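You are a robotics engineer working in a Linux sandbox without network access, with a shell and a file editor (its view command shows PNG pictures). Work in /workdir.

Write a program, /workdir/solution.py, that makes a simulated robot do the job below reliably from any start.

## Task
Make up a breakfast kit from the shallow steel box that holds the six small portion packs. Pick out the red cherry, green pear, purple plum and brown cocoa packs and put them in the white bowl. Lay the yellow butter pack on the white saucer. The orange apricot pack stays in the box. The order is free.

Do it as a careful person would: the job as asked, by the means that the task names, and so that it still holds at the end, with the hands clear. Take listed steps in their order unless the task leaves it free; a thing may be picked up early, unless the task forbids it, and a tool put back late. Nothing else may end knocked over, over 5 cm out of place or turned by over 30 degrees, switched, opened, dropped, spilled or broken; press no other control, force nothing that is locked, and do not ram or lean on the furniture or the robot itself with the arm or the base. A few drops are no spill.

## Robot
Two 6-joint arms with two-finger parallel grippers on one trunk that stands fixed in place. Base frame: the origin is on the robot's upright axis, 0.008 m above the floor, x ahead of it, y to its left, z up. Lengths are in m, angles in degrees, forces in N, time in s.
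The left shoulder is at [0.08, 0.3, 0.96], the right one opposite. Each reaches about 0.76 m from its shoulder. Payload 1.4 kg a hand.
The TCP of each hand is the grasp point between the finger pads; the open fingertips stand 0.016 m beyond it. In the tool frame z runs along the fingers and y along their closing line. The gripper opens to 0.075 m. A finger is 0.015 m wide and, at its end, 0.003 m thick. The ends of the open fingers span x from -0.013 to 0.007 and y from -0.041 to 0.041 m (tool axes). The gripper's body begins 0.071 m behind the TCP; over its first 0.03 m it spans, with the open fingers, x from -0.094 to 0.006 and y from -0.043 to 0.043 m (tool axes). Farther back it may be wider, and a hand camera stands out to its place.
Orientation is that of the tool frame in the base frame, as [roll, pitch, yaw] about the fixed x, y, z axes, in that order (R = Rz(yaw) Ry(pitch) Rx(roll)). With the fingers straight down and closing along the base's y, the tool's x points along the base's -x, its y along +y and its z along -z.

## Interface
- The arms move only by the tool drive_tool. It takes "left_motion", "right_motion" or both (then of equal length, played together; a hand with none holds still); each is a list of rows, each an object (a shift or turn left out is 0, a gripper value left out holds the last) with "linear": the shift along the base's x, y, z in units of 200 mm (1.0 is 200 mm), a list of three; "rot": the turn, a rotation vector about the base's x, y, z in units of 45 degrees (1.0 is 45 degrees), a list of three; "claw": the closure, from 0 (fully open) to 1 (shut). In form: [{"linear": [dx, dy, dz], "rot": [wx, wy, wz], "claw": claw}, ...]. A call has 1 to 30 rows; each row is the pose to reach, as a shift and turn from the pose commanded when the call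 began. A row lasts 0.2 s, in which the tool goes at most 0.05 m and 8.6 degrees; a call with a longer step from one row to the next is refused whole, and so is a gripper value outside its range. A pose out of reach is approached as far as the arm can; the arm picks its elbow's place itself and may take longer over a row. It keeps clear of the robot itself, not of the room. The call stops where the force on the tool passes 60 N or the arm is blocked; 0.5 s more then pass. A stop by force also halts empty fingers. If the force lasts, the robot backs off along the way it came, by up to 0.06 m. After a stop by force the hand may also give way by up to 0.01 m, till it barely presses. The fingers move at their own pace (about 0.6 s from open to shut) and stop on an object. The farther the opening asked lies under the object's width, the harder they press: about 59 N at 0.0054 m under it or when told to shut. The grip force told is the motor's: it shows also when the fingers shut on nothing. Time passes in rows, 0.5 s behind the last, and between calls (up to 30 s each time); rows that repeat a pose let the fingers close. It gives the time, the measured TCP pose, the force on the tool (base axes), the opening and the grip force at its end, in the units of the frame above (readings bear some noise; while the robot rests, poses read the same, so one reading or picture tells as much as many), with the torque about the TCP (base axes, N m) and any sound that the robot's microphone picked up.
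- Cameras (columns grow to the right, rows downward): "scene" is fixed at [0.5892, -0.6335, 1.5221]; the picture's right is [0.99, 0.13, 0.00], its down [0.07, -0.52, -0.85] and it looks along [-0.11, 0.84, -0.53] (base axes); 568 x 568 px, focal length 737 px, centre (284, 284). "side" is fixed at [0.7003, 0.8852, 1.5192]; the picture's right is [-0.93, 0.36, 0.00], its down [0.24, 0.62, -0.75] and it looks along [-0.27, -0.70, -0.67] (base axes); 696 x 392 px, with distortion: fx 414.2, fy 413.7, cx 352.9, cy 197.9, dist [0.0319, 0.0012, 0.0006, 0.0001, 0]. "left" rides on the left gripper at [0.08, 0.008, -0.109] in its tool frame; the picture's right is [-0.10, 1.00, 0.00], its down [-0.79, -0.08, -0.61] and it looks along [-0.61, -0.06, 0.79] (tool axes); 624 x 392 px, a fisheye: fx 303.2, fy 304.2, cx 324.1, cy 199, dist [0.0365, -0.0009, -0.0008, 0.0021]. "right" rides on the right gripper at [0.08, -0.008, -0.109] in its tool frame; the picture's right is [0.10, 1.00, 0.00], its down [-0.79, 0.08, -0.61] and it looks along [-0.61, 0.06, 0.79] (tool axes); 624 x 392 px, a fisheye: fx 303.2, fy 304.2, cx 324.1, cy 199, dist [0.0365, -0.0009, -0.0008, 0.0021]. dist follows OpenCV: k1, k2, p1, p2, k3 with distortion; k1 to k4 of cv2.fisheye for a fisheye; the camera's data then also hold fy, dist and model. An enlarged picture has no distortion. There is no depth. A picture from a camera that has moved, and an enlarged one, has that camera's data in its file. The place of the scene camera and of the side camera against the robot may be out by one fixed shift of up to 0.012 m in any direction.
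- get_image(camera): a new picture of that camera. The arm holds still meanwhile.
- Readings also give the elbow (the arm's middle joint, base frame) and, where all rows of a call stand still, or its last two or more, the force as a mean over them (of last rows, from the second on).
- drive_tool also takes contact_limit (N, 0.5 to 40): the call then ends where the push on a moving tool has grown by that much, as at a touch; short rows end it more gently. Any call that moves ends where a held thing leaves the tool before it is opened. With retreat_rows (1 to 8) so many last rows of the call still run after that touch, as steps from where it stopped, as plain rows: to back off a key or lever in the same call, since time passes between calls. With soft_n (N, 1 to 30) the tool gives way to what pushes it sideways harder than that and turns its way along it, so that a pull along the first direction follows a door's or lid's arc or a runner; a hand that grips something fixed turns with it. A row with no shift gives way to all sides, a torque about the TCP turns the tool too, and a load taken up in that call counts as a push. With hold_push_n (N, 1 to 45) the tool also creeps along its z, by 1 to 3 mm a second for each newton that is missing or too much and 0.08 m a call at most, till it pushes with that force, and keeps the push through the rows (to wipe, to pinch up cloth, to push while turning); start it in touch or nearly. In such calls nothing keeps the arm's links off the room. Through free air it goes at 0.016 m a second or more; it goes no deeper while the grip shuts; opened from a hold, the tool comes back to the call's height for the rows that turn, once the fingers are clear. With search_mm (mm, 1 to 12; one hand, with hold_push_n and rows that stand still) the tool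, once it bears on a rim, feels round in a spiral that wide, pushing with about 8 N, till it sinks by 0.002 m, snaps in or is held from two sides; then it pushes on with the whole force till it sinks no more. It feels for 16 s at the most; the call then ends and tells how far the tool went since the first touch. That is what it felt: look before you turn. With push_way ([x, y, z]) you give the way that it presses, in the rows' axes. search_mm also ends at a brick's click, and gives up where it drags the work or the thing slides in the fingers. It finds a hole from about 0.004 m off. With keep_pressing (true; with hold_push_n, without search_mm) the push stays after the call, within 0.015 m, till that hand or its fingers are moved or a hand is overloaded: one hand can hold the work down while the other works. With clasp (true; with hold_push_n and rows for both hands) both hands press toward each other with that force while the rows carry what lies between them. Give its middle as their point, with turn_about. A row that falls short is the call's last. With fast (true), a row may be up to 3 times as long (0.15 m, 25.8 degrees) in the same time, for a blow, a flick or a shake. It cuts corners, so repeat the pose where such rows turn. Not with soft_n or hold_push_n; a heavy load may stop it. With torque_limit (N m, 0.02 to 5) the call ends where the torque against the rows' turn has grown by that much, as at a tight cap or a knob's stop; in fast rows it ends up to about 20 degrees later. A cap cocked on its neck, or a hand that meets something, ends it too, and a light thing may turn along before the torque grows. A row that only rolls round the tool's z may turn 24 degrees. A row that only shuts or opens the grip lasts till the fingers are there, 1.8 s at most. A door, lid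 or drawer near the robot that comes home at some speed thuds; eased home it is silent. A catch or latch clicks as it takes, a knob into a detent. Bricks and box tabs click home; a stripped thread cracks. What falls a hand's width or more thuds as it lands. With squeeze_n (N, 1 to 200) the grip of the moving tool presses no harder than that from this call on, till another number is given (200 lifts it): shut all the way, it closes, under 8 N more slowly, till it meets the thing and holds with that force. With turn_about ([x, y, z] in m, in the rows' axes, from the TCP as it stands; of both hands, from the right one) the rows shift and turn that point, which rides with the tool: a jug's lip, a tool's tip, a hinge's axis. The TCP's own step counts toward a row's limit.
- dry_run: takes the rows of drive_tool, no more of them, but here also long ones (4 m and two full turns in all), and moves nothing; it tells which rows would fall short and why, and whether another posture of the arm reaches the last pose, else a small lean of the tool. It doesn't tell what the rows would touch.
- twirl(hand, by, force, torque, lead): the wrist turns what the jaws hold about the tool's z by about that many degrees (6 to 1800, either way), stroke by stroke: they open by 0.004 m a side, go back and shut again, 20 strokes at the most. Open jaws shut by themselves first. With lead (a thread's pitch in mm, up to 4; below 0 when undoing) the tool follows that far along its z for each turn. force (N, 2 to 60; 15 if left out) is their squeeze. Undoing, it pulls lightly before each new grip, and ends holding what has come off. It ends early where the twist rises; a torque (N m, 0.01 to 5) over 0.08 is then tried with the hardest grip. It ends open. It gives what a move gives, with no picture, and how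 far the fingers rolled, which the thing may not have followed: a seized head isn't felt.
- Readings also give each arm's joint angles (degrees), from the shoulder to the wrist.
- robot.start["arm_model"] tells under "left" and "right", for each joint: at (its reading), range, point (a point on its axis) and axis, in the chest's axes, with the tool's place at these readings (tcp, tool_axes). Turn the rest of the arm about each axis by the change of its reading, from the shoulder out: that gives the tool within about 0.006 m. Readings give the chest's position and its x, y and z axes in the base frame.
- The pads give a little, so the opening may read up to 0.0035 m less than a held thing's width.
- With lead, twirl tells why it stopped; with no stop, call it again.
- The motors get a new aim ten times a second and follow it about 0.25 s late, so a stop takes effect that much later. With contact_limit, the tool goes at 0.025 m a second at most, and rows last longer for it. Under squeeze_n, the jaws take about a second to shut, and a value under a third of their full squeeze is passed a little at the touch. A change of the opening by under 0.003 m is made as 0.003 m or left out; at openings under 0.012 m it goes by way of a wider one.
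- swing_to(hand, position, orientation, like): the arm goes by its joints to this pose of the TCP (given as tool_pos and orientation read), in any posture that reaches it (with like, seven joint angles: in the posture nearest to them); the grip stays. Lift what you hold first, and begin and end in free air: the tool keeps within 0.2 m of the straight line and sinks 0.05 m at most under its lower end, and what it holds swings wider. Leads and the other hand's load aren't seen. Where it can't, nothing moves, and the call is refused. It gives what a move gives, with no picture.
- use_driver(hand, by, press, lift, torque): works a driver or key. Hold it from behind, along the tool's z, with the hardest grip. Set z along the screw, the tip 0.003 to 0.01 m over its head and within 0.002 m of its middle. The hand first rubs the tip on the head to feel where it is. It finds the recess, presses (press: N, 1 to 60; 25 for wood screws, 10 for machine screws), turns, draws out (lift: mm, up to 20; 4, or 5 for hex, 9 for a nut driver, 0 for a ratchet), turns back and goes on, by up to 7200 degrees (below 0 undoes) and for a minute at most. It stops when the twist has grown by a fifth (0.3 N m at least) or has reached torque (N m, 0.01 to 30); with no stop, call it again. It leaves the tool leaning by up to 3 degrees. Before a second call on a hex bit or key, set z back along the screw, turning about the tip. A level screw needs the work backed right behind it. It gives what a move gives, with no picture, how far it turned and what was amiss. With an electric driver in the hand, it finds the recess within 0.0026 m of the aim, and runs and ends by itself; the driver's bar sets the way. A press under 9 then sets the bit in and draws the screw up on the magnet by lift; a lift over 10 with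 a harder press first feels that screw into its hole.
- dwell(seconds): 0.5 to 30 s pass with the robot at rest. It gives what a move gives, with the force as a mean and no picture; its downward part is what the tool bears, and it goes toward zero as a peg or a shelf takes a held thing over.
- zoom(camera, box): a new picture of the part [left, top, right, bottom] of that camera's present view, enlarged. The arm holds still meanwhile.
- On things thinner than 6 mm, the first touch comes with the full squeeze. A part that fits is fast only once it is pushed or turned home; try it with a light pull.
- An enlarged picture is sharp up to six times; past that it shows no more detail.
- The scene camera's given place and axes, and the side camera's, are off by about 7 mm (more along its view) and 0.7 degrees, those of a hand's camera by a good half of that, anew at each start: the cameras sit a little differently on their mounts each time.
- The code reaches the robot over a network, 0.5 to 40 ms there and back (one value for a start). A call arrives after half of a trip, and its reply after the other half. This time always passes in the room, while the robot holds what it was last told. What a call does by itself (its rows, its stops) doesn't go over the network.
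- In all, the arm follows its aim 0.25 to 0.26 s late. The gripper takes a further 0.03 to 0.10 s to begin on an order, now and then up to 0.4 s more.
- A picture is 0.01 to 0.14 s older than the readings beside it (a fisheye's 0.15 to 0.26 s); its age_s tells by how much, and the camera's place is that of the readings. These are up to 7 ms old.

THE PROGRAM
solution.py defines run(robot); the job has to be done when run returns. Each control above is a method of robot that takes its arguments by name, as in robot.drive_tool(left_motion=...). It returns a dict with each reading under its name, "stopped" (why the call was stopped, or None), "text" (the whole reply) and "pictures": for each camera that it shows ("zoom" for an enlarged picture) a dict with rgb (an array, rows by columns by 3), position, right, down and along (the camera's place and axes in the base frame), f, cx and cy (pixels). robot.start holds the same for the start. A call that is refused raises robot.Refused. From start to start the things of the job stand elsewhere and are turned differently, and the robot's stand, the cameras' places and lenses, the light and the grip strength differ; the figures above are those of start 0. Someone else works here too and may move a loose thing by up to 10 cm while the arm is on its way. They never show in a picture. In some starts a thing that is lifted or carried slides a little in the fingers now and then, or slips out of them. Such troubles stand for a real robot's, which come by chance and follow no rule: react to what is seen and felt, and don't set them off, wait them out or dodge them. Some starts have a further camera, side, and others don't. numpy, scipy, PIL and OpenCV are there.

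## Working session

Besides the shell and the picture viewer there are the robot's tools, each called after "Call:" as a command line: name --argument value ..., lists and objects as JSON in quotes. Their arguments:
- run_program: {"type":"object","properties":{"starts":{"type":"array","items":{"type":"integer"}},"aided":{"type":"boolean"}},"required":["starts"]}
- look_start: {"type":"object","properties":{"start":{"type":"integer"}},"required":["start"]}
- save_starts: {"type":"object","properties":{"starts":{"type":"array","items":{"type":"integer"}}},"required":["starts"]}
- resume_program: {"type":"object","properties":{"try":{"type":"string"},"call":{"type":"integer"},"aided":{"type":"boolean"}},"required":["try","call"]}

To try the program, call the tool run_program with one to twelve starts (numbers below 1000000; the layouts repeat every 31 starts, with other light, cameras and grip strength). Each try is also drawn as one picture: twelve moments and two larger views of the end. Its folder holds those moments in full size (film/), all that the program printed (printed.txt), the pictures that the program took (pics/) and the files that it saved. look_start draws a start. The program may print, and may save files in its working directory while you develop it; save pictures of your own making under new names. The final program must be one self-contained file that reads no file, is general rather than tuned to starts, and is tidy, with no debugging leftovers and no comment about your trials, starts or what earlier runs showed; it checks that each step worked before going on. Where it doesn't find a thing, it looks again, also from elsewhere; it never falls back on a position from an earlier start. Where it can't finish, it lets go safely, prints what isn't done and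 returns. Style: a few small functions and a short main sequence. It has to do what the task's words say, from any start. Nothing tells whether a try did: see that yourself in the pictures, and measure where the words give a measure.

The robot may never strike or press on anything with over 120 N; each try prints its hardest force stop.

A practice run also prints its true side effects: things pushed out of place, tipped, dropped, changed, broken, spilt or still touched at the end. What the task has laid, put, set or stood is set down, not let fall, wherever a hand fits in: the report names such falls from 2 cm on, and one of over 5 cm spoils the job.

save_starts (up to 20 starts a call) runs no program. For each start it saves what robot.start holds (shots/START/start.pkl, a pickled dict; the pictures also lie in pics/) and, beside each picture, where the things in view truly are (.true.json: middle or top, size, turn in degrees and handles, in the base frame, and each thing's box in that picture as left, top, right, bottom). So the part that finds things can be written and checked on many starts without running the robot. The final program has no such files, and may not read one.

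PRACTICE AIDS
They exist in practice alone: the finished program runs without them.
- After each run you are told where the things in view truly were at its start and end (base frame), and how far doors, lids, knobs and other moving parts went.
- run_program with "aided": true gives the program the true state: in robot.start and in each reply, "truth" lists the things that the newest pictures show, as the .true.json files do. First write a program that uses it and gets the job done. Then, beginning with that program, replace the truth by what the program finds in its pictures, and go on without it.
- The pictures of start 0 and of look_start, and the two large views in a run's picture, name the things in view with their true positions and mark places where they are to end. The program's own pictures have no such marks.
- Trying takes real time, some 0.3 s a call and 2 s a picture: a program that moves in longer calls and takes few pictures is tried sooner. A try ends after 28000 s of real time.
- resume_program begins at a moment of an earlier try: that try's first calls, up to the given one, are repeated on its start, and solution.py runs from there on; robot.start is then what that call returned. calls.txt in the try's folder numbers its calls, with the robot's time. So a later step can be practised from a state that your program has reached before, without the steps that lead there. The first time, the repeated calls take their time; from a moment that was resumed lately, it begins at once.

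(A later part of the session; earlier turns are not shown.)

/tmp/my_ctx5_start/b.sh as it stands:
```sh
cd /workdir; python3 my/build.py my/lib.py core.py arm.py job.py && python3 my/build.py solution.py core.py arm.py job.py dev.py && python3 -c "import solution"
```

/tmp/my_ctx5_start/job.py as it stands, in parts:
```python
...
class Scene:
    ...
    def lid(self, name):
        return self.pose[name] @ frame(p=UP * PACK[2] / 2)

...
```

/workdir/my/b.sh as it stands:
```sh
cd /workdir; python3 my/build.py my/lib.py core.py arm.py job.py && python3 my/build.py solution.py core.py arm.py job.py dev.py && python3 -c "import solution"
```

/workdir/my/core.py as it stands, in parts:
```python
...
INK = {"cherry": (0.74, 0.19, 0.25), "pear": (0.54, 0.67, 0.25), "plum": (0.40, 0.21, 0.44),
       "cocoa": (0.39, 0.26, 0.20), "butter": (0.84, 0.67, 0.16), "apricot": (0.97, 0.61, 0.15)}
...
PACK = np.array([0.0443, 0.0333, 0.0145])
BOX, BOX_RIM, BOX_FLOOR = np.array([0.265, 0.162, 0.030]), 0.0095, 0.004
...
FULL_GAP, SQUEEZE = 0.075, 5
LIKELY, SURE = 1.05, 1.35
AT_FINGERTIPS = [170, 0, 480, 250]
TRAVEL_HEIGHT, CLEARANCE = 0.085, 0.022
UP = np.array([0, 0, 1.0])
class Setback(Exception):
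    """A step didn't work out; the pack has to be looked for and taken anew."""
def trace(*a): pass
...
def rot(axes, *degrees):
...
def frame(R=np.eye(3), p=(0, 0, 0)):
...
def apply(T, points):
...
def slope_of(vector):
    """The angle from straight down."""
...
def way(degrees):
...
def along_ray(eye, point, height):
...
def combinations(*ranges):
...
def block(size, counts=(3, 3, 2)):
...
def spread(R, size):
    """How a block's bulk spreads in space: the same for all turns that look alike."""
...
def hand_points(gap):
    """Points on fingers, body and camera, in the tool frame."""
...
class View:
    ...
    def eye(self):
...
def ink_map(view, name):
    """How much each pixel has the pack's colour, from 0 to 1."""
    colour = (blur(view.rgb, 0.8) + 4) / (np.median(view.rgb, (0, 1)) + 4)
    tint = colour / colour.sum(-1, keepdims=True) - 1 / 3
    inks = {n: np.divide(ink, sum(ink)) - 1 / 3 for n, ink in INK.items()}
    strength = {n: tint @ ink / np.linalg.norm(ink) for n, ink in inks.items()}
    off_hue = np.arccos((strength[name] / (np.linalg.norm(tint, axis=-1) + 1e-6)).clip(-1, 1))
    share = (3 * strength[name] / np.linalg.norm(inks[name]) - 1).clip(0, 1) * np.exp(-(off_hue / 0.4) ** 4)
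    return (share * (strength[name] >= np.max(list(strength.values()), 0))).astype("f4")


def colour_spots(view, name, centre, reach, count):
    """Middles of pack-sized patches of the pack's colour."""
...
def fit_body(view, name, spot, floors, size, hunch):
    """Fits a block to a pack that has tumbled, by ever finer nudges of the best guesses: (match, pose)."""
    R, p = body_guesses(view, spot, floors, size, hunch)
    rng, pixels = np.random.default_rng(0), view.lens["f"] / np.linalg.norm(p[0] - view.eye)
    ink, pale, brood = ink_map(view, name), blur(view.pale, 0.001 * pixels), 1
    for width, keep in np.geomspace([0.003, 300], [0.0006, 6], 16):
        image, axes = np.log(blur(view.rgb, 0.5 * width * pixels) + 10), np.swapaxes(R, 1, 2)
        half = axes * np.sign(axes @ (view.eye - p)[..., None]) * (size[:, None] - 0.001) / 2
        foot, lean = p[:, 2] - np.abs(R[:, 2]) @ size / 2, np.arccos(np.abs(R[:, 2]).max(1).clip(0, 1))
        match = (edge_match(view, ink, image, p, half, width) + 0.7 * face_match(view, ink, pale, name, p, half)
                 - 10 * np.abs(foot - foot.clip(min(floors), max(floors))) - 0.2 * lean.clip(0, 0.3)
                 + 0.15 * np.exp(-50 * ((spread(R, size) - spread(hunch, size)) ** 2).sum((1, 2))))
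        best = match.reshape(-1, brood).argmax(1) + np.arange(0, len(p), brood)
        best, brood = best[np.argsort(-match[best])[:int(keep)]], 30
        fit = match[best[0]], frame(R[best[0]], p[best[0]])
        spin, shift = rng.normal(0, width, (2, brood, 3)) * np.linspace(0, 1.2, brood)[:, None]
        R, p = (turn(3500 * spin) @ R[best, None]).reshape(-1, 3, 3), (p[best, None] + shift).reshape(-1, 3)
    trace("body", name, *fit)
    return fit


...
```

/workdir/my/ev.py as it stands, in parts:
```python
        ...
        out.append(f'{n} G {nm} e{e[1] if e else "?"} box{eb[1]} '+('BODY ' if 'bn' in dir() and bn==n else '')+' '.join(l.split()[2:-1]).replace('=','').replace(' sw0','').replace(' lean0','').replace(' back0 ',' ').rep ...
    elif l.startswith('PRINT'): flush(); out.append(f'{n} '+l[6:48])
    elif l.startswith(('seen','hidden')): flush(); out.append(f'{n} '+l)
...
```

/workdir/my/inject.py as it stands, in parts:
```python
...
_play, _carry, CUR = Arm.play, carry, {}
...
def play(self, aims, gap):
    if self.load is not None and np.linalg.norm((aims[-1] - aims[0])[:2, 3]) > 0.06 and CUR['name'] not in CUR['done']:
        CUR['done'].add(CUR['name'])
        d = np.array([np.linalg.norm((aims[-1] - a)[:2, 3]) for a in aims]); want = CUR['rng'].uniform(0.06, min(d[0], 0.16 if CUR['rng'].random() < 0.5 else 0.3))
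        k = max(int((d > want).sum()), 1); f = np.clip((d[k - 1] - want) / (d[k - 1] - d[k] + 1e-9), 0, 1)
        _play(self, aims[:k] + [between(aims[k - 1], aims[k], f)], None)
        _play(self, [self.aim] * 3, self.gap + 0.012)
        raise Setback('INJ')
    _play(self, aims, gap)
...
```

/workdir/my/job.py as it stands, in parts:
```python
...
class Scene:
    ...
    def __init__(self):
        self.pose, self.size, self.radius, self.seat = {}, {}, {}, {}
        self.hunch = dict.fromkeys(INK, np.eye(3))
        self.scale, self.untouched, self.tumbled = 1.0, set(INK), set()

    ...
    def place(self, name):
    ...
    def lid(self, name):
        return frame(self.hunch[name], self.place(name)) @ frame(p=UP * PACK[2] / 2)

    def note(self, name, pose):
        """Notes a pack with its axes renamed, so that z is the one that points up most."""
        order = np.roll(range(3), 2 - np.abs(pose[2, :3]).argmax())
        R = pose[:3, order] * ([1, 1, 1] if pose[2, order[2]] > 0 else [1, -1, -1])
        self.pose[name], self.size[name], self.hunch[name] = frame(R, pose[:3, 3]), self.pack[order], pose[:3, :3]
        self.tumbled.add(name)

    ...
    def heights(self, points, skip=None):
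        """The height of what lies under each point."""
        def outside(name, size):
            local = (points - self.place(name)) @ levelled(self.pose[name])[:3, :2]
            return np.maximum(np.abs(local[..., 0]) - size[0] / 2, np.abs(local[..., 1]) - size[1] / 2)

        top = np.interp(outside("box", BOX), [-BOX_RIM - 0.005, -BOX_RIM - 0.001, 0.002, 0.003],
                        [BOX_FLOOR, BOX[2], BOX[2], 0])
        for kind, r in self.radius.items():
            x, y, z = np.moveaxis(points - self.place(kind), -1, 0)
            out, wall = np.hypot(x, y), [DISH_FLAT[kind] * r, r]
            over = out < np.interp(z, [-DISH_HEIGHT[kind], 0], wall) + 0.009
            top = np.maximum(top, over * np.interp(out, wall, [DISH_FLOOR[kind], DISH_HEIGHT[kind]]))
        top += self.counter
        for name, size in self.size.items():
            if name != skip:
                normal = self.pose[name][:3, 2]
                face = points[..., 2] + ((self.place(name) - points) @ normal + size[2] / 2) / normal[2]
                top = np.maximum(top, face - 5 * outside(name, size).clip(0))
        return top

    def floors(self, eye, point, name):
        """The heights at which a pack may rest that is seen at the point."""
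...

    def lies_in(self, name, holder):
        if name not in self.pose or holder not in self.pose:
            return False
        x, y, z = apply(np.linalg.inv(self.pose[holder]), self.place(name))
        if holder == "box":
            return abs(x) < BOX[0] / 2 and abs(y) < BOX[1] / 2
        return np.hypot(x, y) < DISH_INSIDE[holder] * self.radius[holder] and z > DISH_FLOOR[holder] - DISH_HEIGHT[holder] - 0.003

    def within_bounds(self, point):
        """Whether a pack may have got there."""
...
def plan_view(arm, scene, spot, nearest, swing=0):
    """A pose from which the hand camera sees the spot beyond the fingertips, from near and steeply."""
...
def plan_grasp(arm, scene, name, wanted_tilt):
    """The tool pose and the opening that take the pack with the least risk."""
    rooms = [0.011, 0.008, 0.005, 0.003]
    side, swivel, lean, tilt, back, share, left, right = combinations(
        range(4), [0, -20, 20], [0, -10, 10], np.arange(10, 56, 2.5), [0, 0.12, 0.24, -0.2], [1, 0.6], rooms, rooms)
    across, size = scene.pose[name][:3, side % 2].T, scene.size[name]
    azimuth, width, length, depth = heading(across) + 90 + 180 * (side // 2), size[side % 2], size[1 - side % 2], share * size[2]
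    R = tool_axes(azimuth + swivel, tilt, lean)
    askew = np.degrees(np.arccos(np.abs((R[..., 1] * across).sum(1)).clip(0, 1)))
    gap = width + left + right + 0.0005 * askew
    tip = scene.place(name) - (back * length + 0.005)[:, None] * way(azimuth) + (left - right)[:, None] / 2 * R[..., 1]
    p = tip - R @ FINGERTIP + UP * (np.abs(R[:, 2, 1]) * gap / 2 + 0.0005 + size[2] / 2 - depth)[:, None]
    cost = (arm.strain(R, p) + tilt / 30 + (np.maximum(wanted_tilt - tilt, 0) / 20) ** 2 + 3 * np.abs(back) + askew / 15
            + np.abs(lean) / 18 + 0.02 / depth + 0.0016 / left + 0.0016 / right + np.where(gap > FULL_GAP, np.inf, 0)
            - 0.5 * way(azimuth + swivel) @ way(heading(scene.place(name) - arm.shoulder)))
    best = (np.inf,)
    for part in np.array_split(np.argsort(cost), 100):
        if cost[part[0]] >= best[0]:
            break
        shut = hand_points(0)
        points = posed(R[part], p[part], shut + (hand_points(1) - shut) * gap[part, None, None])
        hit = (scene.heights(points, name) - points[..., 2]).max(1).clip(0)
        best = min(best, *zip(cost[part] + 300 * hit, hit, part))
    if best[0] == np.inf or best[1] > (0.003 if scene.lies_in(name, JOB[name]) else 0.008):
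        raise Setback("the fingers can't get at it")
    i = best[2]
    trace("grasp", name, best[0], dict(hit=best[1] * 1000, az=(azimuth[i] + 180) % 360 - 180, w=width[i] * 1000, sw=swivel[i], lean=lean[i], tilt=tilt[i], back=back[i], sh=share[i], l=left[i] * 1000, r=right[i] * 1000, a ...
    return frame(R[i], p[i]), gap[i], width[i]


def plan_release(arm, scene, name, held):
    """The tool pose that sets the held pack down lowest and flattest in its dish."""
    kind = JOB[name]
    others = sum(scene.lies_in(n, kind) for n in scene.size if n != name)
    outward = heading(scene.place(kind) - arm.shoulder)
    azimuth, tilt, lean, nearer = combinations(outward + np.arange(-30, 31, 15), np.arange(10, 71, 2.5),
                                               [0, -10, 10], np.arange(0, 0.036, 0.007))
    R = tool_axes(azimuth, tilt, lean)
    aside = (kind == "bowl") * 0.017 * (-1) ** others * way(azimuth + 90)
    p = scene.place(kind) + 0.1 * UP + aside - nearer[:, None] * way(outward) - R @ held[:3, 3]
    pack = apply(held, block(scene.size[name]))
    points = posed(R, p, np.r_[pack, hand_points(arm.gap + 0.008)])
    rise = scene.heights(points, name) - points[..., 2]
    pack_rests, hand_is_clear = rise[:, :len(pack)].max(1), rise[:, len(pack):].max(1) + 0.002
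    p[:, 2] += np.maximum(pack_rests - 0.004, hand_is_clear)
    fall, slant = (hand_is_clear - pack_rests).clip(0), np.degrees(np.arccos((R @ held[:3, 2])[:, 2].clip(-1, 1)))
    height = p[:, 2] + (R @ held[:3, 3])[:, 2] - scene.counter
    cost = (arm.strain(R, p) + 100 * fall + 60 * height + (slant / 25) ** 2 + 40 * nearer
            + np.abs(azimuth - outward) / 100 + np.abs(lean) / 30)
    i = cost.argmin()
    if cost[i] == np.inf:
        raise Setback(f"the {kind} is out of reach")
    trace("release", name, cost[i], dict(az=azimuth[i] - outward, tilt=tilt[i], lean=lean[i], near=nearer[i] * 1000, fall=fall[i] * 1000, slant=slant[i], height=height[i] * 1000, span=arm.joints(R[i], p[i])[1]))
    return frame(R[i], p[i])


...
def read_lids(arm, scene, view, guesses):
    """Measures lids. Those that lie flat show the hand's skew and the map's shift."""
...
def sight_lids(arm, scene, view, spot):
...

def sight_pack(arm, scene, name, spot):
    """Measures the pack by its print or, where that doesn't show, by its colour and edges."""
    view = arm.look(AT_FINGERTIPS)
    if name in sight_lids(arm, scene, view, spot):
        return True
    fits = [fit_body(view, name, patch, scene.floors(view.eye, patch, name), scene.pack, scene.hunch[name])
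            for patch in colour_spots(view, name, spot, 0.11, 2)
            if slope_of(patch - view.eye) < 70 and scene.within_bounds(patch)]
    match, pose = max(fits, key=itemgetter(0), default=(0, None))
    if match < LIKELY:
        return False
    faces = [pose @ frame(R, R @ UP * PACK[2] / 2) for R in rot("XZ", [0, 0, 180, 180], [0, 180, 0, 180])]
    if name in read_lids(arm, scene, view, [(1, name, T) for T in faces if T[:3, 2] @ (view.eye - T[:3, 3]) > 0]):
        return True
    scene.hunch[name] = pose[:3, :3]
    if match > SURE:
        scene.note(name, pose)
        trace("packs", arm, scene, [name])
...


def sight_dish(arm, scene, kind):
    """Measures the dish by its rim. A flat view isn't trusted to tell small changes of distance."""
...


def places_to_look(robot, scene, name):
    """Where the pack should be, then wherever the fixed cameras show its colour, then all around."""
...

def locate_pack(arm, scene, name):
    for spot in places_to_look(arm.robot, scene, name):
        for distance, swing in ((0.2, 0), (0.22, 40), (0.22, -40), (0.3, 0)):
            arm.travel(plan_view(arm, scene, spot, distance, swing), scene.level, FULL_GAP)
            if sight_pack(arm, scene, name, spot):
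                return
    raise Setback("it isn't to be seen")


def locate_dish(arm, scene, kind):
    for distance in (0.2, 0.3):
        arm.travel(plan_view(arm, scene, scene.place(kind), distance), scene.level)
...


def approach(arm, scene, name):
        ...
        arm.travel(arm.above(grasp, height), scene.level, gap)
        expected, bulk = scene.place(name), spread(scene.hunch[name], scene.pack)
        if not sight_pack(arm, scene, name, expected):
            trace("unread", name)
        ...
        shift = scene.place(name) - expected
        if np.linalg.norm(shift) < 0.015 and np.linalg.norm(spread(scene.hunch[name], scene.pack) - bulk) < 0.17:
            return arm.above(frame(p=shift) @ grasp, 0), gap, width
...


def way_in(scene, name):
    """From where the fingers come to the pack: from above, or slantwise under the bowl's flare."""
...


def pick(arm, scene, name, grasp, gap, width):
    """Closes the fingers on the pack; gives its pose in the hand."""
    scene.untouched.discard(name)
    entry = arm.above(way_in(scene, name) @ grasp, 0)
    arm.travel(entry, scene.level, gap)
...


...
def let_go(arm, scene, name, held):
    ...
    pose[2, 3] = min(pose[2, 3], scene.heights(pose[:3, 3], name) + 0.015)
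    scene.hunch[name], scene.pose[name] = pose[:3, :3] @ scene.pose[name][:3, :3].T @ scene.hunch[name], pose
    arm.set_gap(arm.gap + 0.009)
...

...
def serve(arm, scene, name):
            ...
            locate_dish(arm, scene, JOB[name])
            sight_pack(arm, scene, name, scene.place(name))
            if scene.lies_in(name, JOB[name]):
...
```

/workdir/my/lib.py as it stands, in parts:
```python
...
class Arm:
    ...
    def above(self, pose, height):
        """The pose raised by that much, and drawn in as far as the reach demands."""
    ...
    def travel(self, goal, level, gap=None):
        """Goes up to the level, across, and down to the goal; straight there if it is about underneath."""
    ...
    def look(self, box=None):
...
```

```bash
cd /workdir && python3 - <<'E'
def sub(s,a,b):
    assert s.count(a)==1,(s.count(a),a); return s.replace(a,b)
def cut(s,a,b,new):
    i=s.index(a); j=s.index(b,i); return s[:i]+new+s[j:]
p='my/core.py'; s=open(p).read()
s=sub(s,"(3 * strength[name] / np.linalg.norm(inks[name]) - 1)","(4 * strength[name] / np.linalg.norm(inks[name]) - 1.3)")
open(p,'w').write(s)
p='my/job.py'; s=open(p).read()
s=sub(s,"dict.fromkeys(INK, np.eye(3))","dict.fromkeys(INK, np.eye(4))")
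s=sub(s,"self.pack[order], pose[:3, :3]\n","self.pack[order], pose\n")
s=sub(s,"return frame(self.hunch[name], self.place(name)) @","return self.pose[name] @")
s=sub(s,"0.002, 0.003],","0.005, 0.006],")
s=sub(s,"wall) + 0.009","wall) + 0.007")
s=cut(s,'        for kind, r in self.radius.items():\n            if np.linalg.norm(along_ray','    def lies_in(','''        ray = along_ray(eye, point, self.counter + np.arange(0.007, 0.07, 0.004)[:, None])
        around = ray[:, None] + block([0.03, 0.03, 0], (5, 5, 1))
        under = self.heights(around, name)
        return np.unique([self.counter + BOX_FLOOR, *under[np.abs(around[..., 2] - under - 0.013) < 0.012].round(3)])

''')
s=sub(s,'''    rooms = [0.011, 0.008, 0.005, 0.003]
''','''    perched = scene.place(name)[2] - scene.size[name][2] / 2 > scene.counter + BOX_FLOOR + PACK[2] * 0.6
    shares, rooms = [0.65] if perched else [1, 0.65], [0.011, 0.008, 0.005, 0.003]
''')
s=sub(s,"[1, 0.6], rooms, rooms)","shares, rooms, rooms)")
s=sub(s,'''def plan_release(''','''def plan_entry(scene, name, grasp, gap):
    """From where the fingers come to the pack and take it away: from above, or slantwise under a rim."""
    aside, azimuth = combinations([0, 0.015, 0.03, 0.05], range(0, 360, 30))
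    offsets = 0.06 * UP + aside[:, None] * way(azimuth)
    sweep = np.linspace(offsets / 10, offsets, 10)[:, :, None]
    hand, pack = apply(grasp, hand_points(gap)) + sweep, apply(scene.pose[name], block(scene.size[name])) + sweep
    touches = (scene.heights(hand) > hand[..., 2]).sum((0, 2)) + (scene.heights(pack, name) > pack[..., 2]).sum((0, 2))
    best = (touches + 300 * aside).argmin()
    trace("entry", aside[best], azimuth[best], touches[best], touches[0])
    return frame(p=offsets[best] if aside[best] else CLEARANCE * UP) @ grasp


def plan_release(''')
s=cut(s,'def way_in(','def pick(','')
s=sub(s,"arm.above(way_in(scene, name) @ grasp, 0)","arm.above(plan_entry(scene, name, grasp, gap), 0)")
s=cut(s,'def sight_pack(','def sight_dish(','''def sight_pack(arm, scene, name):
    """Measures the pack by its print or else by its colour and edges. A weak fit is only kept as a hunch."""
    view, hunch = arm.look(AT_FINGERTIPS), scene.hunch[name]
    if name in sight_lids(arm, scene, view, hunch[:3, 3]):
        return True
    fits = [fit_body(view, name, patch, scene.floors(view.eye, patch, name), scene.pack, hunch[:3, :3])
            for patch in colour_spots(view, name, hunch[:3, 3], 0.11, 2)
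            if slope_of(patch - view.eye) < 70 and scene.within_bounds(patch)]
    for match, pose in sorted((fit for fit in fits if fit[0] > LIKELY), key=itemgetter(0), reverse=True):
        faces = [pose @ frame(R, R @ UP * PACK[2] / 2) for R in rot("XZ", [0, 0, 180, 180], [0, 180, 0, 180])]
        lids = read_lids(arm, scene, view, [(1, name, T) for T in faces if T[:3, 2] @ (view.eye - T[:3, 3]) > 0])
        if name in lids:
            return True
        if not lids:
            scene.hunch[name] = pose
            if match > SURE:
                scene.note(name, pose)
                trace("packs", arm, scene, [name])
            return match > SURE
    return False


''')
s=cut(s,'def locate_pack(','def locate_dish(','''def locate_pack(arm, scene, name):
    for spot in places_to_look(arm.robot, scene, name):
        scene.hunch[name] = frame(scene.hunch[name][:3, :3], spot)
        for distance, swing in ((0.2, 0), (0.28, 0), (0.2, 40), (0.2, -40)):
            arm.travel(plan_view(arm, scene, scene.hunch[name][:3, 3], distance, swing), scene.level, FULL_GAP)
            if sight_pack(arm, scene, name):
                return
    raise Setback("it isn't to be seen")


''')
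s=sub(s,"expected, bulk = scene.place(name), spread(scene.hunch[name], scene.pack)","expected, bulk = scene.place(name), scene.bulk(name)")
s=sub(s,"np.linalg.norm(spread(scene.hunch[name], scene.pack) - bulk)","np.linalg.norm(scene.bulk(name) - bulk)")
s=sub(s,"sight_pack(arm, scene, name, expected)","sight_pack(arm, scene, name)")
s=sub(s,"sight_pack(arm, scene, name, scene.place(name))","sight_pack(arm, scene, name)")
s=sub(s,'''    def note(self, name, pose):''','''    def bulk(self, name):
        return spread(self.pose[name][:3, :3], self.size[name])

    def note(self, name, pose):''')
s=sub(s,"pose[:3, :3] @ scene.pose[name][:3, :3].T @ scene.hunch[name], pose","pose @ np.linalg.inv(scene.pose[name]) @ scene.hunch[name], pose")
open(p,'w').write(s)
p='my/core.py'; s=open(p).read()
s=sub(s,"10 * np.abs(foot - foot.clip(min(floors), max(floors)))","10 * np.abs(foot - floors[:, None]).min(0)")
open(p,'w').write(s)
p='my/ev.py'; s=open(p).read()
s=s.replace("    elif l.startswith('PRINT')","    elif l.startswith(('entry','unread')) and not l.startswith('entry 0 0 0'): out.append(f'{n} '+l.replace('0.0','.0'))\n    elif l.startswith('PRINT')")
open(p,'w').write(s)
p='my/inject.py'; s=open(p).read()
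s=s.replace("self.gap + 0.012","self.gap + 0.02").replace("CUR['name'] not in CUR['done']:","CUR['name'] not in CUR['done'] and CUR['name'] != SPARE:")+"SPARE = 'butter'\n"
open(p,'w').write(s)
E
sh my/bi.sh
```

```text
(no output)
```

Call:
run_program --starts '[22,25,29]' --aided true

```text
start 22: the program ran to its end; ended at 742 s after 364 calls; force stops 0; side effects: fruit pan was pushed out of place; cereal bowl was pushed out of place; picture: runs/020_start22/film.png
truly, at the start (base frame, m): cherry portion middle [0.519, 0.327, 0.873], turned -174.0 degrees; cereal bowl middle [0.487, 0.487, 0.891], turned 171.0 degrees; pear portion middle [0.527, 0.248, 0.873], turned -174.0 degrees; plum portion middle [0.535, 0.168, 0.873], turned -174.0 degrees; cocoa portion middle [0.601, 0.255, 0.873], turned -174.0 degrees; butter portion middle [0.593, 0.345, 0.873], turned -174.0 degrees; saucer middle [0.62, 0.019, 0.872], turned -108.0 degrees; probe thermometer middle [0.57, -0.308, 0.873], turned -84.0 degrees; egg middle [0.485, 0.674, 0.885], turned -170.0 degrees; salad counter top drawer middle [0.604, -0.307, 0.679], slid to 0.0743 (shut 0.0, open 0.46); egg middle [0.478, 0.748, 0.885], turned -169.0 degrees; egg pan middle [0.517, 0.737, 0.887], turned -84.0 degrees; egg middle [0.471, 0.823, 0.885], turned -170.0 degrees; side plate middle [0.587, -0.21, 0.63], turned -75.0 degrees; ice maker switch middle [0.703, -0.157, 0.942], turned to -0.0 degrees (shut 0.0, open 44.0); egg middle [0.547, 0.669, 0.886], turned -175.0 degrees
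truly, at the end (base frame, m): cherry portion middle [0.554, 0.455, 0.869], turned -87.0 degrees; cereal bowl middle [0.421, 0.531, 0.891], turned -178.0 degrees; pear portion middle [0.413, 0.542, 0.883], turned -44.0 degrees; plum portion middle [0.436, 0.516, 0.891], turned -133.0 degrees; cocoa portion middle [0.407, 0.549, 0.897], turned -49.0 degrees; butter portion middle [0.627, 0.015, 0.879], turned 157.0 degrees; saucer middle [0.622, 0.018, 0.872], turned -108.0 degrees; probe thermometer middle [0.57, -0.308, 0.873], turned -84.0 degrees; salad counter top drawer middle [0.604, -0.307, 0.679], slid to 0.0743 (shut 0.0, open 0.46); egg middle [0.485, 0.674, 0.885], turned -170.0 degrees; egg middle [0.478, 0.748, 0.885], turned -169.0 degrees; side plate middle [0.587, -0.21, 0.63], turned -75.0 degrees; ice maker switch middle [0.703, -0.157, 0.942], turned to -0.0 degrees (shut 0.0, open 44.0); egg middle [0.471, 0.823, 0.885], turned -170.0 degrees; egg pan middle [0.517, 0.737, 0.887], turned -84.0 degrees; side plate middle [0.604, -0.407, 0.63], turned -80.0 degrees
truly, parts that move: salad counter top drawer slides from 0 (shut) to 460 (open) mm: 74.3 at the start, 74.3 to 74.3 on the way, 74.3 at the end; ice maker switch turns from 0 (shut) to 44 (open) degrees: -0 at the start, -0 to -0 on the way, -0 at the end; plate warmer door turns from 0 (shut) to 100 (open) degrees: 0 at the start, 0 to 0 on the way, 0 at the end; plate warmer dial turns from 0 (shut) to 180 (open) degrees: 0 at the start, 0 to 0 on the way, 0 at the end; probe thermometer switch turns from 0 (shut) to 44 (open) degrees: -0 at the start, -0 to -0 on the way, -0 at the end
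cherry: INJ; cherry: the fingers didn't get hold of it; pear: INJ; plum: INJ; cocoa: INJ; cocoa: the fingers didn't get hold of it 14 ["not done: the cherry pack isn't known to be in the bowl"]

start 25: the program ran to its end; ended at 482 s after 276 calls; force stops 0; side effects: none; picture: runs/020_start25/film.png
truly, at the start (base frame, m): cherry portion middle [0.572, 0.247, 0.864], turned -179.0 degrees; cereal bowl middle [0.536, 0.418, 0.882], turned -77.0 degrees; pear portion middle [0.573, 0.167, 0.864], turned -179.0 degrees; plum portion middle [0.574, 0.087, 0.864], turned -179.0 degrees; cocoa portion middle [0.648, 0.168, 0.864], turned -179.0 degrees; butter portion middle [0.647, 0.258, 0.864], turned -179.0 degrees; saucer middle [0.623, -0.061, 0.862], turned 96.0 degrees; probe thermometer middle [0.569, -0.39, 0.864], turned -89.0 degrees; probe thermometer switch middle [0.545, -0.498, 0.862], turned to -0.0 degrees (shut 0.0, open 44.0); fruit pan middle [0.613, 0.168, 0.868], turned -89.0 degrees; salad counter top drawer middle [0.605, -0.392, 0.67], slid to 0.0725 (shut 0.0, open 0.46); ice maker switch middle [0.715, -0.251, 0.933], turned to -0.0 degrees (shut 0.0, open 44.0); side plate middle [0.596, -0.293, 0.621], turned -80.0 degrees; apricot portion middle [0.65, 0.078, 0.864], turned -179.0 degrees; egg middle [0.568, 0.595, 0.876], turned -175.0 degrees; egg middle [0.629, 0.586, 0.877], turned -180.0 degrees
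truly, at the end (base frame, m): cherry portion middle [0.537, 0.47, 0.874], turned -160.0 degrees; cereal bowl middle [0.546, 0.457, 0.882], turned -71.0 degrees; pear portion middle [0.55, 0.431, 0.893], turned 102.0 degrees; plum portion middle [0.548, 0.439, 0.874], turned -160.0 degrees; cocoa portion middle [0.53, 0.469, 0.888], turned -149.0 degrees; butter portion middle [0.621, -0.056, 0.869], turned 146.0 degrees; saucer middle [0.623, -0.061, 0.862], turned 96.0 degrees; probe thermometer middle [0.569, -0.39, 0.864], turned -89.0 degrees; probe thermometer switch middle [0.545, -0.498, 0.862], turned to -0.0 degrees (shut 0.0, open 44.0); fruit pan middle [0.614, 0.168, 0.868], turned -89.0 degrees; salad counter top drawer middle [0.605, -0.392, 0.67], slid to 0.0725 (shut 0.0, open 0.46); ice maker switch middle [0.715, -0.251, 0.933], turned to -0.0 degrees (shut 0.0, open 44.0); side plate middle [0.596, -0.293, 0.621], turned -80.0 degrees; apricot portion middle [0.65, 0.078, 0.864], turned -179.0 degrees; egg middle [0.568, 0.596, 0.876], turned -175.0 degrees; side plate middle [0.597, -0.491, 0.621], turned -85.0 degrees
truly, parts that move: probe thermometer switch turns from 0 (shut) to 44 (open) degrees: -0 at the start, -0 to -0 on the way, -0 at the end; salad counter top drawer slides from 0 (shut) to 460 (open) mm: 72.5 at the start, 72.5 to 72.5 on the way, 72.5 at the end; ice maker switch turns from 0 (shut) to 44 (open) degrees: -0 at the start, -0 to -0 on the way, -0 at the end; plate warmer door turns from 0 (shut) to 100 (open) degrees: 0 at the start, 0 to 0 on the way, 0 at the end; plate warmer dial turns from 0 (shut) to 180 (open) degrees: 0 at the start, 0 to 0 on the way, 0 at the end
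cherry: INJ; pear: INJ; pear: stopped in row 5 (left hand): the held thing left the ; plum: INJ; cocoa: INJ; cocoa: the fingers didn't get hold of it 9 ['done']

start 29: the program ran to its end; ended at 558 s after 283 calls; force stops 0; side effects: plum portion was let fall 4 cm into its place; picture: runs/020_start29/film.png
truly, at the start (base frame, m): cherry portion middle [0.558, 0.273, 0.866], turned 179.0 degrees; cereal bowl middle [0.636, 0.425, 0.884], turned 81.0 degrees; pear portion middle [0.557, 0.193, 0.866], turned 179.0 degrees; plum portion middle [0.557, 0.113, 0.866], turned 179.0 degrees; cocoa portion middle [0.632, 0.192, 0.866], turned 179.0 degrees; butter portion middle [0.633, 0.282, 0.866], turned 179.0 degrees; saucer middle [0.627, -0.022, 0.864], turned -180.0 degrees; probe thermometer middle [0.54, -0.365, 0.866], turned -91.0 degrees; probe thermometer switch middle [0.513, -0.472, 0.863], turned to -0.0 degrees (shut 0.0, open 44.0); fruit pan middle [0.597, 0.192, 0.87], turned -91.0 degrees; ice maker switch middle [0.689, -0.229, 0.935], turned to -0.0 degrees (shut 0.0, open 44.0); apricot portion middle [0.632, 0.102, 0.866], turned 179.0 degrees; salad counter top drawer middle [0.649, -0.368, 0.672], slid to 0.0 (shut 0.0, open 0.46); egg middle [0.562, 0.621, 0.878], turned -176.0 degrees; egg middle [0.623, 0.61, 0.879], turned 179.0 degrees; blending pot middle [0.618, -0.638, 0.91], turned 179.0 degrees
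truly, at the end (base frame, m): cherry portion middle [0.635, 0.424, 0.876], turned -79.0 degrees; cereal bowl middle [0.636, 0.41, 0.884], turned 78.0 degrees; pear portion middle [0.626, 0.393, 0.886], turned -169.0 degrees; plum portion middle [0.643, 0.377, 0.891], turned -169.0 degrees; cocoa portion middle [0.637, 0.391, 0.92], turned -171.0 degrees; butter portion middle [0.613, -0.013, 0.871], turned 150.0 degrees; saucer middle [0.629, -0.023, 0.864], turned -180.0 degrees; probe thermometer middle [0.54, -0.365, 0.866], turned -91.0 degrees; probe thermometer switch middle [0.513, -0.472, 0.863], turned to -0.0 degrees (shut 0.0, open 44.0); fruit pan middle [0.602, 0.191, 0.87], turned -91.0 degrees; ice maker switch middle [0.689, -0.229, 0.935], turned to -0.0 degrees (shut 0.0, open 44.0); apricot portion middle [0.634, 0.101, 0.866], turned 179.0 degrees; salad counter top drawer middle [0.649, -0.368, 0.672], slid to 0.0 (shut 0.0, open 0.46); egg middle [0.562, 0.621, 0.878], turned -176.0 degrees; egg middle [0.623, 0.61, 0.879], turned 179.0 degrees; blending pot middle [0.618, -0.638, 0.91], turned 179.0 degrees
truly, parts that move: probe thermometer switch turns from 0 (shut) to 44 (open) degrees: -0 at the start, -0 to -0 on the way, -0 at the end; ice maker switch turns from 0 (shut) to 44 (open) degrees: -0 at the start, -0 to -0 on the way, -0 at the end; salad counter top drawer slides from 0 (shut) to 460 (open) mm: 0 at the start, 0 to 0 on the way, 0 at the end; plate warmer door turns from 0 (shut) to 100 (open) degrees: 0 at the start, 0 to 0 on the way, 0 at the end; plate warmer dial turns from 0 (shut) to 180 (open) degrees: 0 at the start, 0 to 0 on the way, 0 at the end; ice maker lid turns from 0 (shut) to 100 (open) degrees: -0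 at the start, -0 to -0 on the way, -0 at the end
cherry: INJ; pear: INJ; plum: INJ; plum: it isn't to be seen; plum: the fingers didn't get hold of it; cocoa: INJ 8 ['done']
```

```bash
cd /workdir && ev(){ python3 my/ev.py $* | sed 's/ askew0.[0-9]$//; s/ box\[[^]]*\]//'| cut -c1-150; echo; }; ev 020_start22 0 85; ev 020_start22 150 215; ev 020_start25 50 255; ev 020_start29 0 260
```

```text
11 G cherry e[ 2 -2 -2] 1.5 az0.5 w34.2 tilt10
   T cherry 554 401 869 y-76 t0
23 cherry: INJ
31 G cherry e[-17 -7 11] BODY 2.5 az5.8 w34.2 lean10 tilt12.5 sh0.6 l3 r11 askew11.4
33 entry 0 0 12 12
   T cherry 554 406 869 y-81 t0 | pear 526 254 873 y-174 t0 | plum 534 175 873 y-174 t0 | cocoa 600 262 873 y-174 t0 | butter 591 351 873 y-174 t0 | b
38 cherry: MISS
47 G cherry e[-25 -4 21] BODY 3.6 hit0.4 az93.3 w14.5 lean-10 tilt10 askew28.7
49 unread cherry
53 entry 0 0 13 13
   T bowl 485 509 891 y172 t0 | cherry 549 406 869 y-82 t0
59 cherry: MISS
66 G cherry e[-18 -4 11] BODY 2.2 az3.7 w34.2 sw-20 tilt12.5 sh0.6 askew20.1
68 entry .015 30 4 13
   T cherry 552 418 869 y-86 t0 | pear 525 265 873 y-176 t0 | plum 531 186 873 y-176 t0 | cocoa 600 271 873 y-176 t0 | butter 594 361 873 y-176 t0 | b
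74 cherry: MISS
81 G pear e[ 4 -2 -2] 1.5 az-1.1 w34.2 tilt10

   T plum 493 495 891 y-148 t31
163 G cocoa e[ 4 -4 -5] 2 az-1.2 w34.2 tilt25
   T cocoa 509 451 869 y-148 t0
176 cocoa: INJ
186 G cocoa e[ 2 1 -1] 2.8 hit0.3 az-62.6 w45.5 tilt15 back-0.2 l8 r11
190 unread cocoa
196 entry .05 270 7 40
   T cherry 553 422 869 y-87 t0 | bowl 481 516 891 y174 t0 | pear 474 529 883 y-57 t0 | plum 493 499 891 y-147 t32 | butter 598 364 873 y-178 t0 | box
202 cocoa: MISS
213 G cocoa e[-2 -4 -3] 2.0 az-62.9 w45.5 tilt10 askew1.5

57 G pear e[ 4 -1 -3] 1.9 az1.3 w32.6 tilt22.5
   T pear 567 291 890 y-165 t0
70 pear: INJ
76 G pear e[ 2 -3 -4] 2.6 az15.2 w32.6 tilt20 sh0.6
   T pear 559 285 890 y-162 t0
87 pear: stopped in row 5 (left hand): the he
93 G pear e[ 2 -3 -3] 2.5 az18.7 w32.6 tilt17.5 sh0.6
   T pear 554 298 890 y-178 t0
104 pear: stopped in row 5 (left hand): the he
110 G pear e[ 2 -2 -3] 2.5 az2.4 w32.6 tilt17.5 sh0.6
   T pear 536 347 860 y173 t180
121 pear: stopped in row 5 (left hand): the he
127 G plum e[ 3 1 -2] 2.2 az1.4 w32.6 tilt30
   T plum 584 247 864 y-146 t0
140 plum: INJ
146 G plum e[ 3 -1 -4] 2.2 az34.5 w32.6 tilt25 l8 r11
   T plum 539 402 874 y-163 t0
168 G cocoa e[ 4 -1 -4] 2.4 az1.8 w32.6 tilt37.5
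   T cocoa 589 342 860 y-171 t0
181 cocoa: INJ
191 G cocoa e[ 2 -2 -2] 4.0 az99.9 w43.4 lean-10 tilt10 back-0.2 l11 r8 askew10.4
194 entry .015 0 8 14
   T cherry 531 457 874 y-162 t0 | bowl 539 442 882 y-73 t0 | plum 542 425 874 y-161 t0
199 cocoa: MISS
207 G cocoa e[ 0 -3 -4] 2.6 az9.7 w32.6 tilt22.5 back-0.2 l8 r8
210 entry 0 0 3 3
229 G butter e[ 4 1 -5] 2.8 az2.0 w32.6 tilt42.5 l5 r11 askew0
253 G pear e[ 4 0 -8] BODY 2.7 az84.5 w43.4 tilt10 sh0.6 askew1.2

11 G cherry e[ 5 0 -4] 2.3 az1.4 w34.2 tilt30
   T cherry 642 431 876 y-96 t0
24 cherry: INJ
30 G cherry e[ 4 -2 -4] 3.3 az-4.0 w45.4 tilt40 sh0.6 l8 r11
   T cherry 637 436 876 y-81 t0
51 G pear e[ 5 1 -5] 2.3 az1.1 w34.2 tilt30
   T pear 577 265 876 y159 t90
64 pear: INJ
72 G pear e[-10 4 10] BODY 1.9 az-19.5 w14.5 tilt30 sh0.6 askew5.2
74 G pear e[ 0 3 -3] BODY 1.6 hit0.6 az-19 w14.5 tilt30
76 G pear e[ 7 -3 -9] BODY 1.5 hit0.0 az-20.1 w14.5 tilt30
   T pear 632 409 886 y-168 t90 | cherry 634 440 876 y-80 t0
97 G plum e[ 3 2 -4] 2.3 az0.4 w34.2 tilt30
   T plum 643 389 889 y-171 t54
110 plum: INJ
156 plum: it isn't to be seen
184 G plum e[16 9 -1] BODY 6.1 az64.4 w34.2 lean-10 tilt50 sh0.6 l11 r8 askew25.5
186 entry 0 0 4 4
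190 plum: MISS
201 G plum e[13 5 -2] BODY 6.0 az-44.7 w45.4 sw20 lean-10 tilt50 sh0.6 l8 r8 askew25.9
203 unread plum
209 entry 0 0 4 4
   T cherry 635 425 876 y-79 t0 | bowl 637 410 884 y78 t0 | pear 626 393 886 y-169 t90 | plum 643 377 891 y-169 t74
215 plum: MISS
222 G cocoa e[ 2 0 -4] 2.3 az0.5 w34.2 tilt35
   T cocoa 629 227 876 y156 t90
235 cocoa: INJ
241 G cocoa e[ 8 -3 -8] BODY 1.9 az-20.9 w14.5 tilt32.5 sh0.6 askew1.4
   T cocoa 637 391 922 y-171 t90
```

```bash
cd /workdir && python3 my/t42.py 020/22:29/ch,31/ch,33/ch,47/ch,66/ch 020/29:116/pl,118/pl,120/pl,122/pl 020/25:79/pe 2>&1 | tail -3; sed -n '/^  #76 packs/,/^#87 to/p' runs/020_start25/trace.txt | grep -v ' lid \| rim \|view\|follow\|dish' | sed 's/ portion//; s/  */ /g; s/ was.*//' | cut -c1-120 | head -20
```

```text
 #76 packs skew [-2.6 -2. -0. ] pea [ 2 -3 -4] but [ 4 -2 -5] coc [ 3 -2 -4] box [ 4 -3 -5]
 grasp pear 2.61 hit=0 az=15.2 w=32.6 sw=0 lean=0 tilt=20 back=0 sh=0.65 l=11 r=11 askew=0.0861 span=0.489
#77 to [0.564 0.287 0.95 ] tilt 20 err [-0.7 0.4 3.5] Fz -0.2 gap 0.0538 
#78 to [0.564 0.287 0.936] tilt 20 err [ 0.9 -0.7 1.2] Fz 0.7 gap 0.0538 
 #79 packs skew [-2.6 -2. -0. ] pea [ 2 -2 -2] box [ 4 -3 -5]
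 entry 0 0 0 0
#80 to [0.564 0.287 0.925] tilt 20 err [ 0.2 -0.1 1. ] Fz 1.2 gap 0.0538 
#81 to [0.564 0.287 0.903] tilt 20 err [ 0.5 -0.1 1. ] Fz -1.1 gap 0.0538 
#82 to [0.564 0.287 0.903] tilt 20.1 err [-0.8 0. 0.9] Fz 0.4 gap 0.0328 
 TRUE pear [0.566, 0.291, 0.91] -165 0
#83 to [0.564 0.287 0.925] tilt 20 err [-2. 1.9 -0.9] Fz -2.1 gap 0.0328 
 release pear 1.8 az=0 tilt=15 lean=0 near=0 fall=0 slant=5.07 height=29.2 span=0.483
 TRUE pear [0.559, 0.285, 0.89] -162 0
#84 to [0.562 0.291 0.946] tilt 19.1 err [ 0.3 -0.7 4.9] Fz 2.8 gap 0 stopped in row 5 (left hand): the held thing left 
#85 to [0.562 0.29 0.951] tilt 19.4 err [-0.1 -0. -1.1] Fz 1.1 gap 0 
#86 to [0.562 0.29 0.951] tilt 19.3 err [-0.1 0.3 -0.8] Fz -0.1 gap 0.0101 
#87 to [0.545 0.291 0.98 ] tilt 19.3 err [-1.7 -0.9 -3.8] Fz 0.4 gap 0.0101 
```

View /workdir/my/a.png

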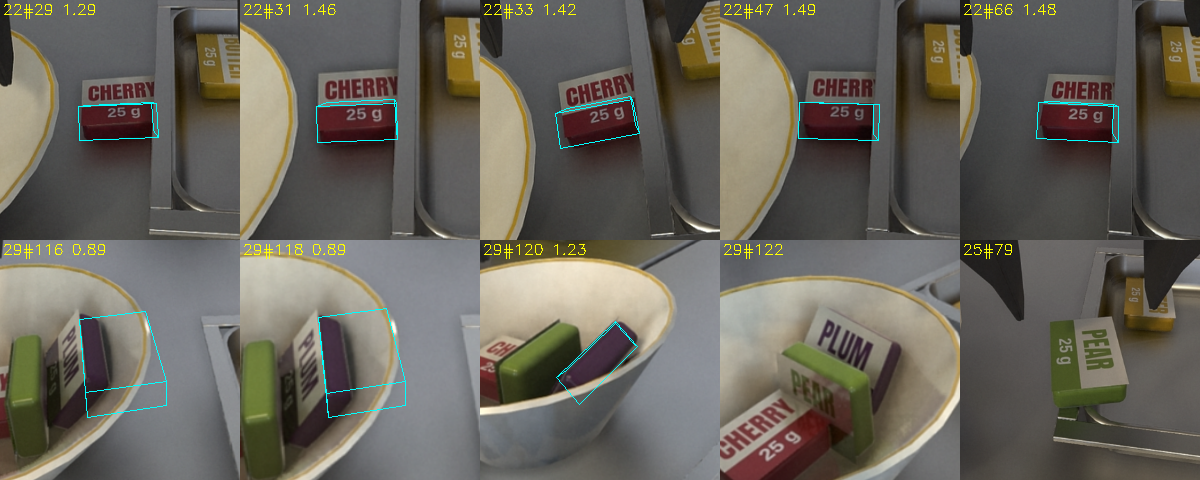

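```bash
cd /workdir && sh my/b.sh && sed -i 's/shares, rooms = \[0.65\] if perched else \[1, 0.65\]/shares, rooms = [0.6]/' solution.py && grep -n 'shares, rooms =' solution.py; grep -B14 '#29 packs' runs/020_start22/trace.txt | grep ' lid ' | cut -c1-110 | head -20
```

```text
760:    shares, rooms = [0.6], [0.011, 0.008, 0.005, 0.003]
      lid pear 0.97 pear [0.53  0.248 0.878] [0.932 0.239 0.684]
      lid plum 0.972 plum [0.531 0.168 0.877] [ 0.502 -0.029  0.432]
```

Call:
run_program --starts '[25,21]' --aided true

```text
start 25: the program ran to its end; ended at 245 s after 151 calls; force stops 0; side effects: none; picture: runs/021_start25/film.png
truly, at the start (base frame, m): cherry portion middle [0.572, 0.247, 0.864], turned -179.0 degrees; cereal bowl middle [0.536, 0.418, 0.882], turned -77.0 degrees; pear portion middle [0.573, 0.167, 0.864], turned -179.0 degrees; plum portion middle [0.574, 0.087, 0.864], turned -179.0 degrees; cocoa portion middle [0.648, 0.168, 0.864], turned -179.0 degrees; butter portion middle [0.647, 0.258, 0.864], turned -179.0 degrees; saucer middle [0.623, -0.061, 0.862], turned 96.0 degrees; probe thermometer middle [0.569, -0.39, 0.864], turned -89.0 degrees; probe thermometer switch middle [0.545, -0.498, 0.862], turned to -0.0 degrees (shut 0.0, open 44.0); fruit pan middle [0.613, 0.168, 0.868], turned -89.0 degrees; salad counter top drawer middle [0.605, -0.392, 0.67], slid to 0.0725 (shut 0.0, open 0.46); ice maker switch middle [0.715, -0.251, 0.933], turned to -0.0 degrees (shut 0.0, open 44.0); side plate middle [0.596, -0.293, 0.621], turned -80.0 degrees; apricot portion middle [0.65, 0.078, 0.864], turned -179.0 degrees; egg middle [0.568, 0.595, 0.876], turned -175.0 degrees; egg middle [0.629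, 0.586, 0.877], turned -180.0 degrees
truly, at the end (base frame, m): cherry portion middle [0.53, 0.436, 0.874], turned -166.0 degrees; cereal bowl middle [0.536, 0.418, 0.882], turned -77.0 degrees; pear portion middle [0.54, 0.401, 0.874], turned -169.0 degrees; plum portion middle [0.524, 0.437, 0.888], turned -170.0 degrees; cocoa portion middle [0.529, 0.398, 0.888], turned -167.0 degrees; butter portion middle [0.62, -0.054, 0.869], turned 146.0 degrees; saucer middle [0.623, -0.061, 0.862], turned 96.0 degrees; probe thermometer middle [0.569, -0.39, 0.864], turned -89.0 degrees; probe thermometer switch middle [0.545, -0.498, 0.862], turned to -0.0 degrees (shut 0.0, open 44.0); fruit pan middle [0.613, 0.168, 0.868], turned -89.0 degrees; salad counter top drawer middle [0.605, -0.392, 0.67], slid to 0.0725 (shut 0.0, open 0.46); ice maker switch middle [0.715, -0.251, 0.933], turned to -0.0 degrees (shut 0.0, open 44.0); side plate middle [0.596, -0.293, 0.621], turned -80.0 degrees; apricot portion middle [0.65, 0.079, 0.864], turned -179.0 degrees; egg middle [0.568, 0.595, 0.876], turned -175.0 degrees; side plate middle [0.597, -0.491, 0.621], turned -85.0 degrees
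truly, parts that move: probe thermometer switch turns from 0 (shut) to 44 (open) degrees: -0 at the start, -0 to -0 on the way, -0 at the end; salad counter top drawer slides from 0 (shut) to 460 (open) mm: 72.5 at the start, 72.5 to 72.5 on the way, 72.5 at the end; ice maker switch turns from 0 (shut) to 44 (open) degrees: -0 at the start, -0 to -0 on the way, -0 at the end; plate warmer door turns from 0 (shut) to 100 (open) degrees: 0 at the start, 0 to 0 on the way, 0 at the end; plate warmer dial turns from 0 (shut) to 180 (open) degrees: 0 at the start, 0 to 0 on the way, 0 at the end
plum: stopped in row 4 (left hand): the held thing left the ; cocoa: stopped in row 6 (left hand): the held thing left the 3 ['done']

start 21: the program ran to its end; ended at 245 s after 155 calls; force stops 0; side effects: none; picture: runs/021_start21/film.png
truly, at the start (base frame, m): cherry portion middle [0.577, 0.282, 0.869], turned 179.0 degrees; cereal bowl middle [0.579, 0.442, 0.887], turned -72.0 degrees; pear portion middle [0.575, 0.202, 0.869], turned 179.0 degrees; plum portion middle [0.573, 0.122, 0.869], turned 179.0 degrees; cocoa portion middle [0.65, 0.2, 0.869], turned 179.0 degrees; butter portion middle [0.652, 0.29, 0.869], turned 179.0 degrees; saucer middle [0.55, -0.032, 0.867], turned -169.0 degrees; probe thermometer middle [0.548, -0.355, 0.869], turned -91.0 degrees; probe thermometer switch middle [0.519, -0.462, 0.866], turned to -0.0 degrees (shut 0.0, open 44.0); fruit pan middle [0.615, 0.201, 0.873], turned -91.0 degrees; apricot portion middle [0.647, 0.11, 0.869], turned 179.0 degrees; ice maker switch middle [0.699, -0.221, 0.938], turned to -0.0 degrees (shut 0.0, open 44.0); salad counter top drawer middle [0.657, -0.36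, 0.675], slid to 0.0 (shut 0.0, open 0.46); egg middle [0.586, 0.63, 0.881], turned -177.0 degrees; blending pot middle [0.621, -0.629, 0.913], turned 179.0 degrees; egg middle [0.647, 0.618, 0.882], turned 178.0 degrees
truly, at the end (base frame, m): cherry portion middle [0.614, 0.427, 0.879], turned -163.0 degrees; cereal bowl middle [0.622, 0.412, 0.887], turned -71.0 degrees; pear portion middle [0.626, 0.394, 0.879], turned -165.0 degrees; plum portion middle [0.611, 0.435, 0.894], turned -153.0 degrees; cocoa portion middle [0.639, 0.399, 0.894], turned -169.0 degrees; butter portion middle [0.542, -0.028, 0.874], turned 148.0 degrees; saucer middle [0.55, -0.032, 0.867], turned -169.0 degrees; probe thermometer middle [0.548, -0.355, 0.869], turned -91.0 degrees; probe thermometer switch middle [0.519, -0.462, 0.866], turned to -0.0 degrees (shut 0.0, open 44.0); fruit pan middle [0.615, 0.201, 0.873], turned -91.0 degrees; ice maker switch middle [0.699, -0.221, 0.938], turned to -0.0 degrees (shut 0.0, open 44.0); apricot portion middle [0.648, 0.11, 0.869], turned 179.0 degrees; salad counter top drawer middle [0.657, -0.36, 0.675], slid to 0.0 (shut 0.0, open 0.46); egg middle [0.586, 0.63, 0.881], turned -177.0 degrees; blending pot middle [0.621, -0.629, 0.913], turned 179.0 degrees; egg middle [0.647, 0.618, 0.882], turned 178.0 degrees
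truly, parts that move: probe thermometer switch turns from 0 (shut) to 44 (open) degrees: -0 at the start, -0 to -0 on the way, -0 at the end; ice maker switch turns from 0 (shut) to 44 (open) degrees: -0 at the start, -0 to -0 on the way, -0 at the end; salad counter top drawer slides from 0 (shut) to 460 (open) mm: 0 at the start, 0 to 0 on the way, 0 at the end; plate warmer dial turns from 0 (shut) to 180 (open) degrees: 0 at the start, 0 to 0 on the way, 0 at the end; plate warmer door turns from 0 (shut) to 100 (open) degrees: 0 at the start, 0 to 0 on the way, 0 at the end
cherry: stopped in row 6 (left hand): the held thing left th 3 ['done']
```

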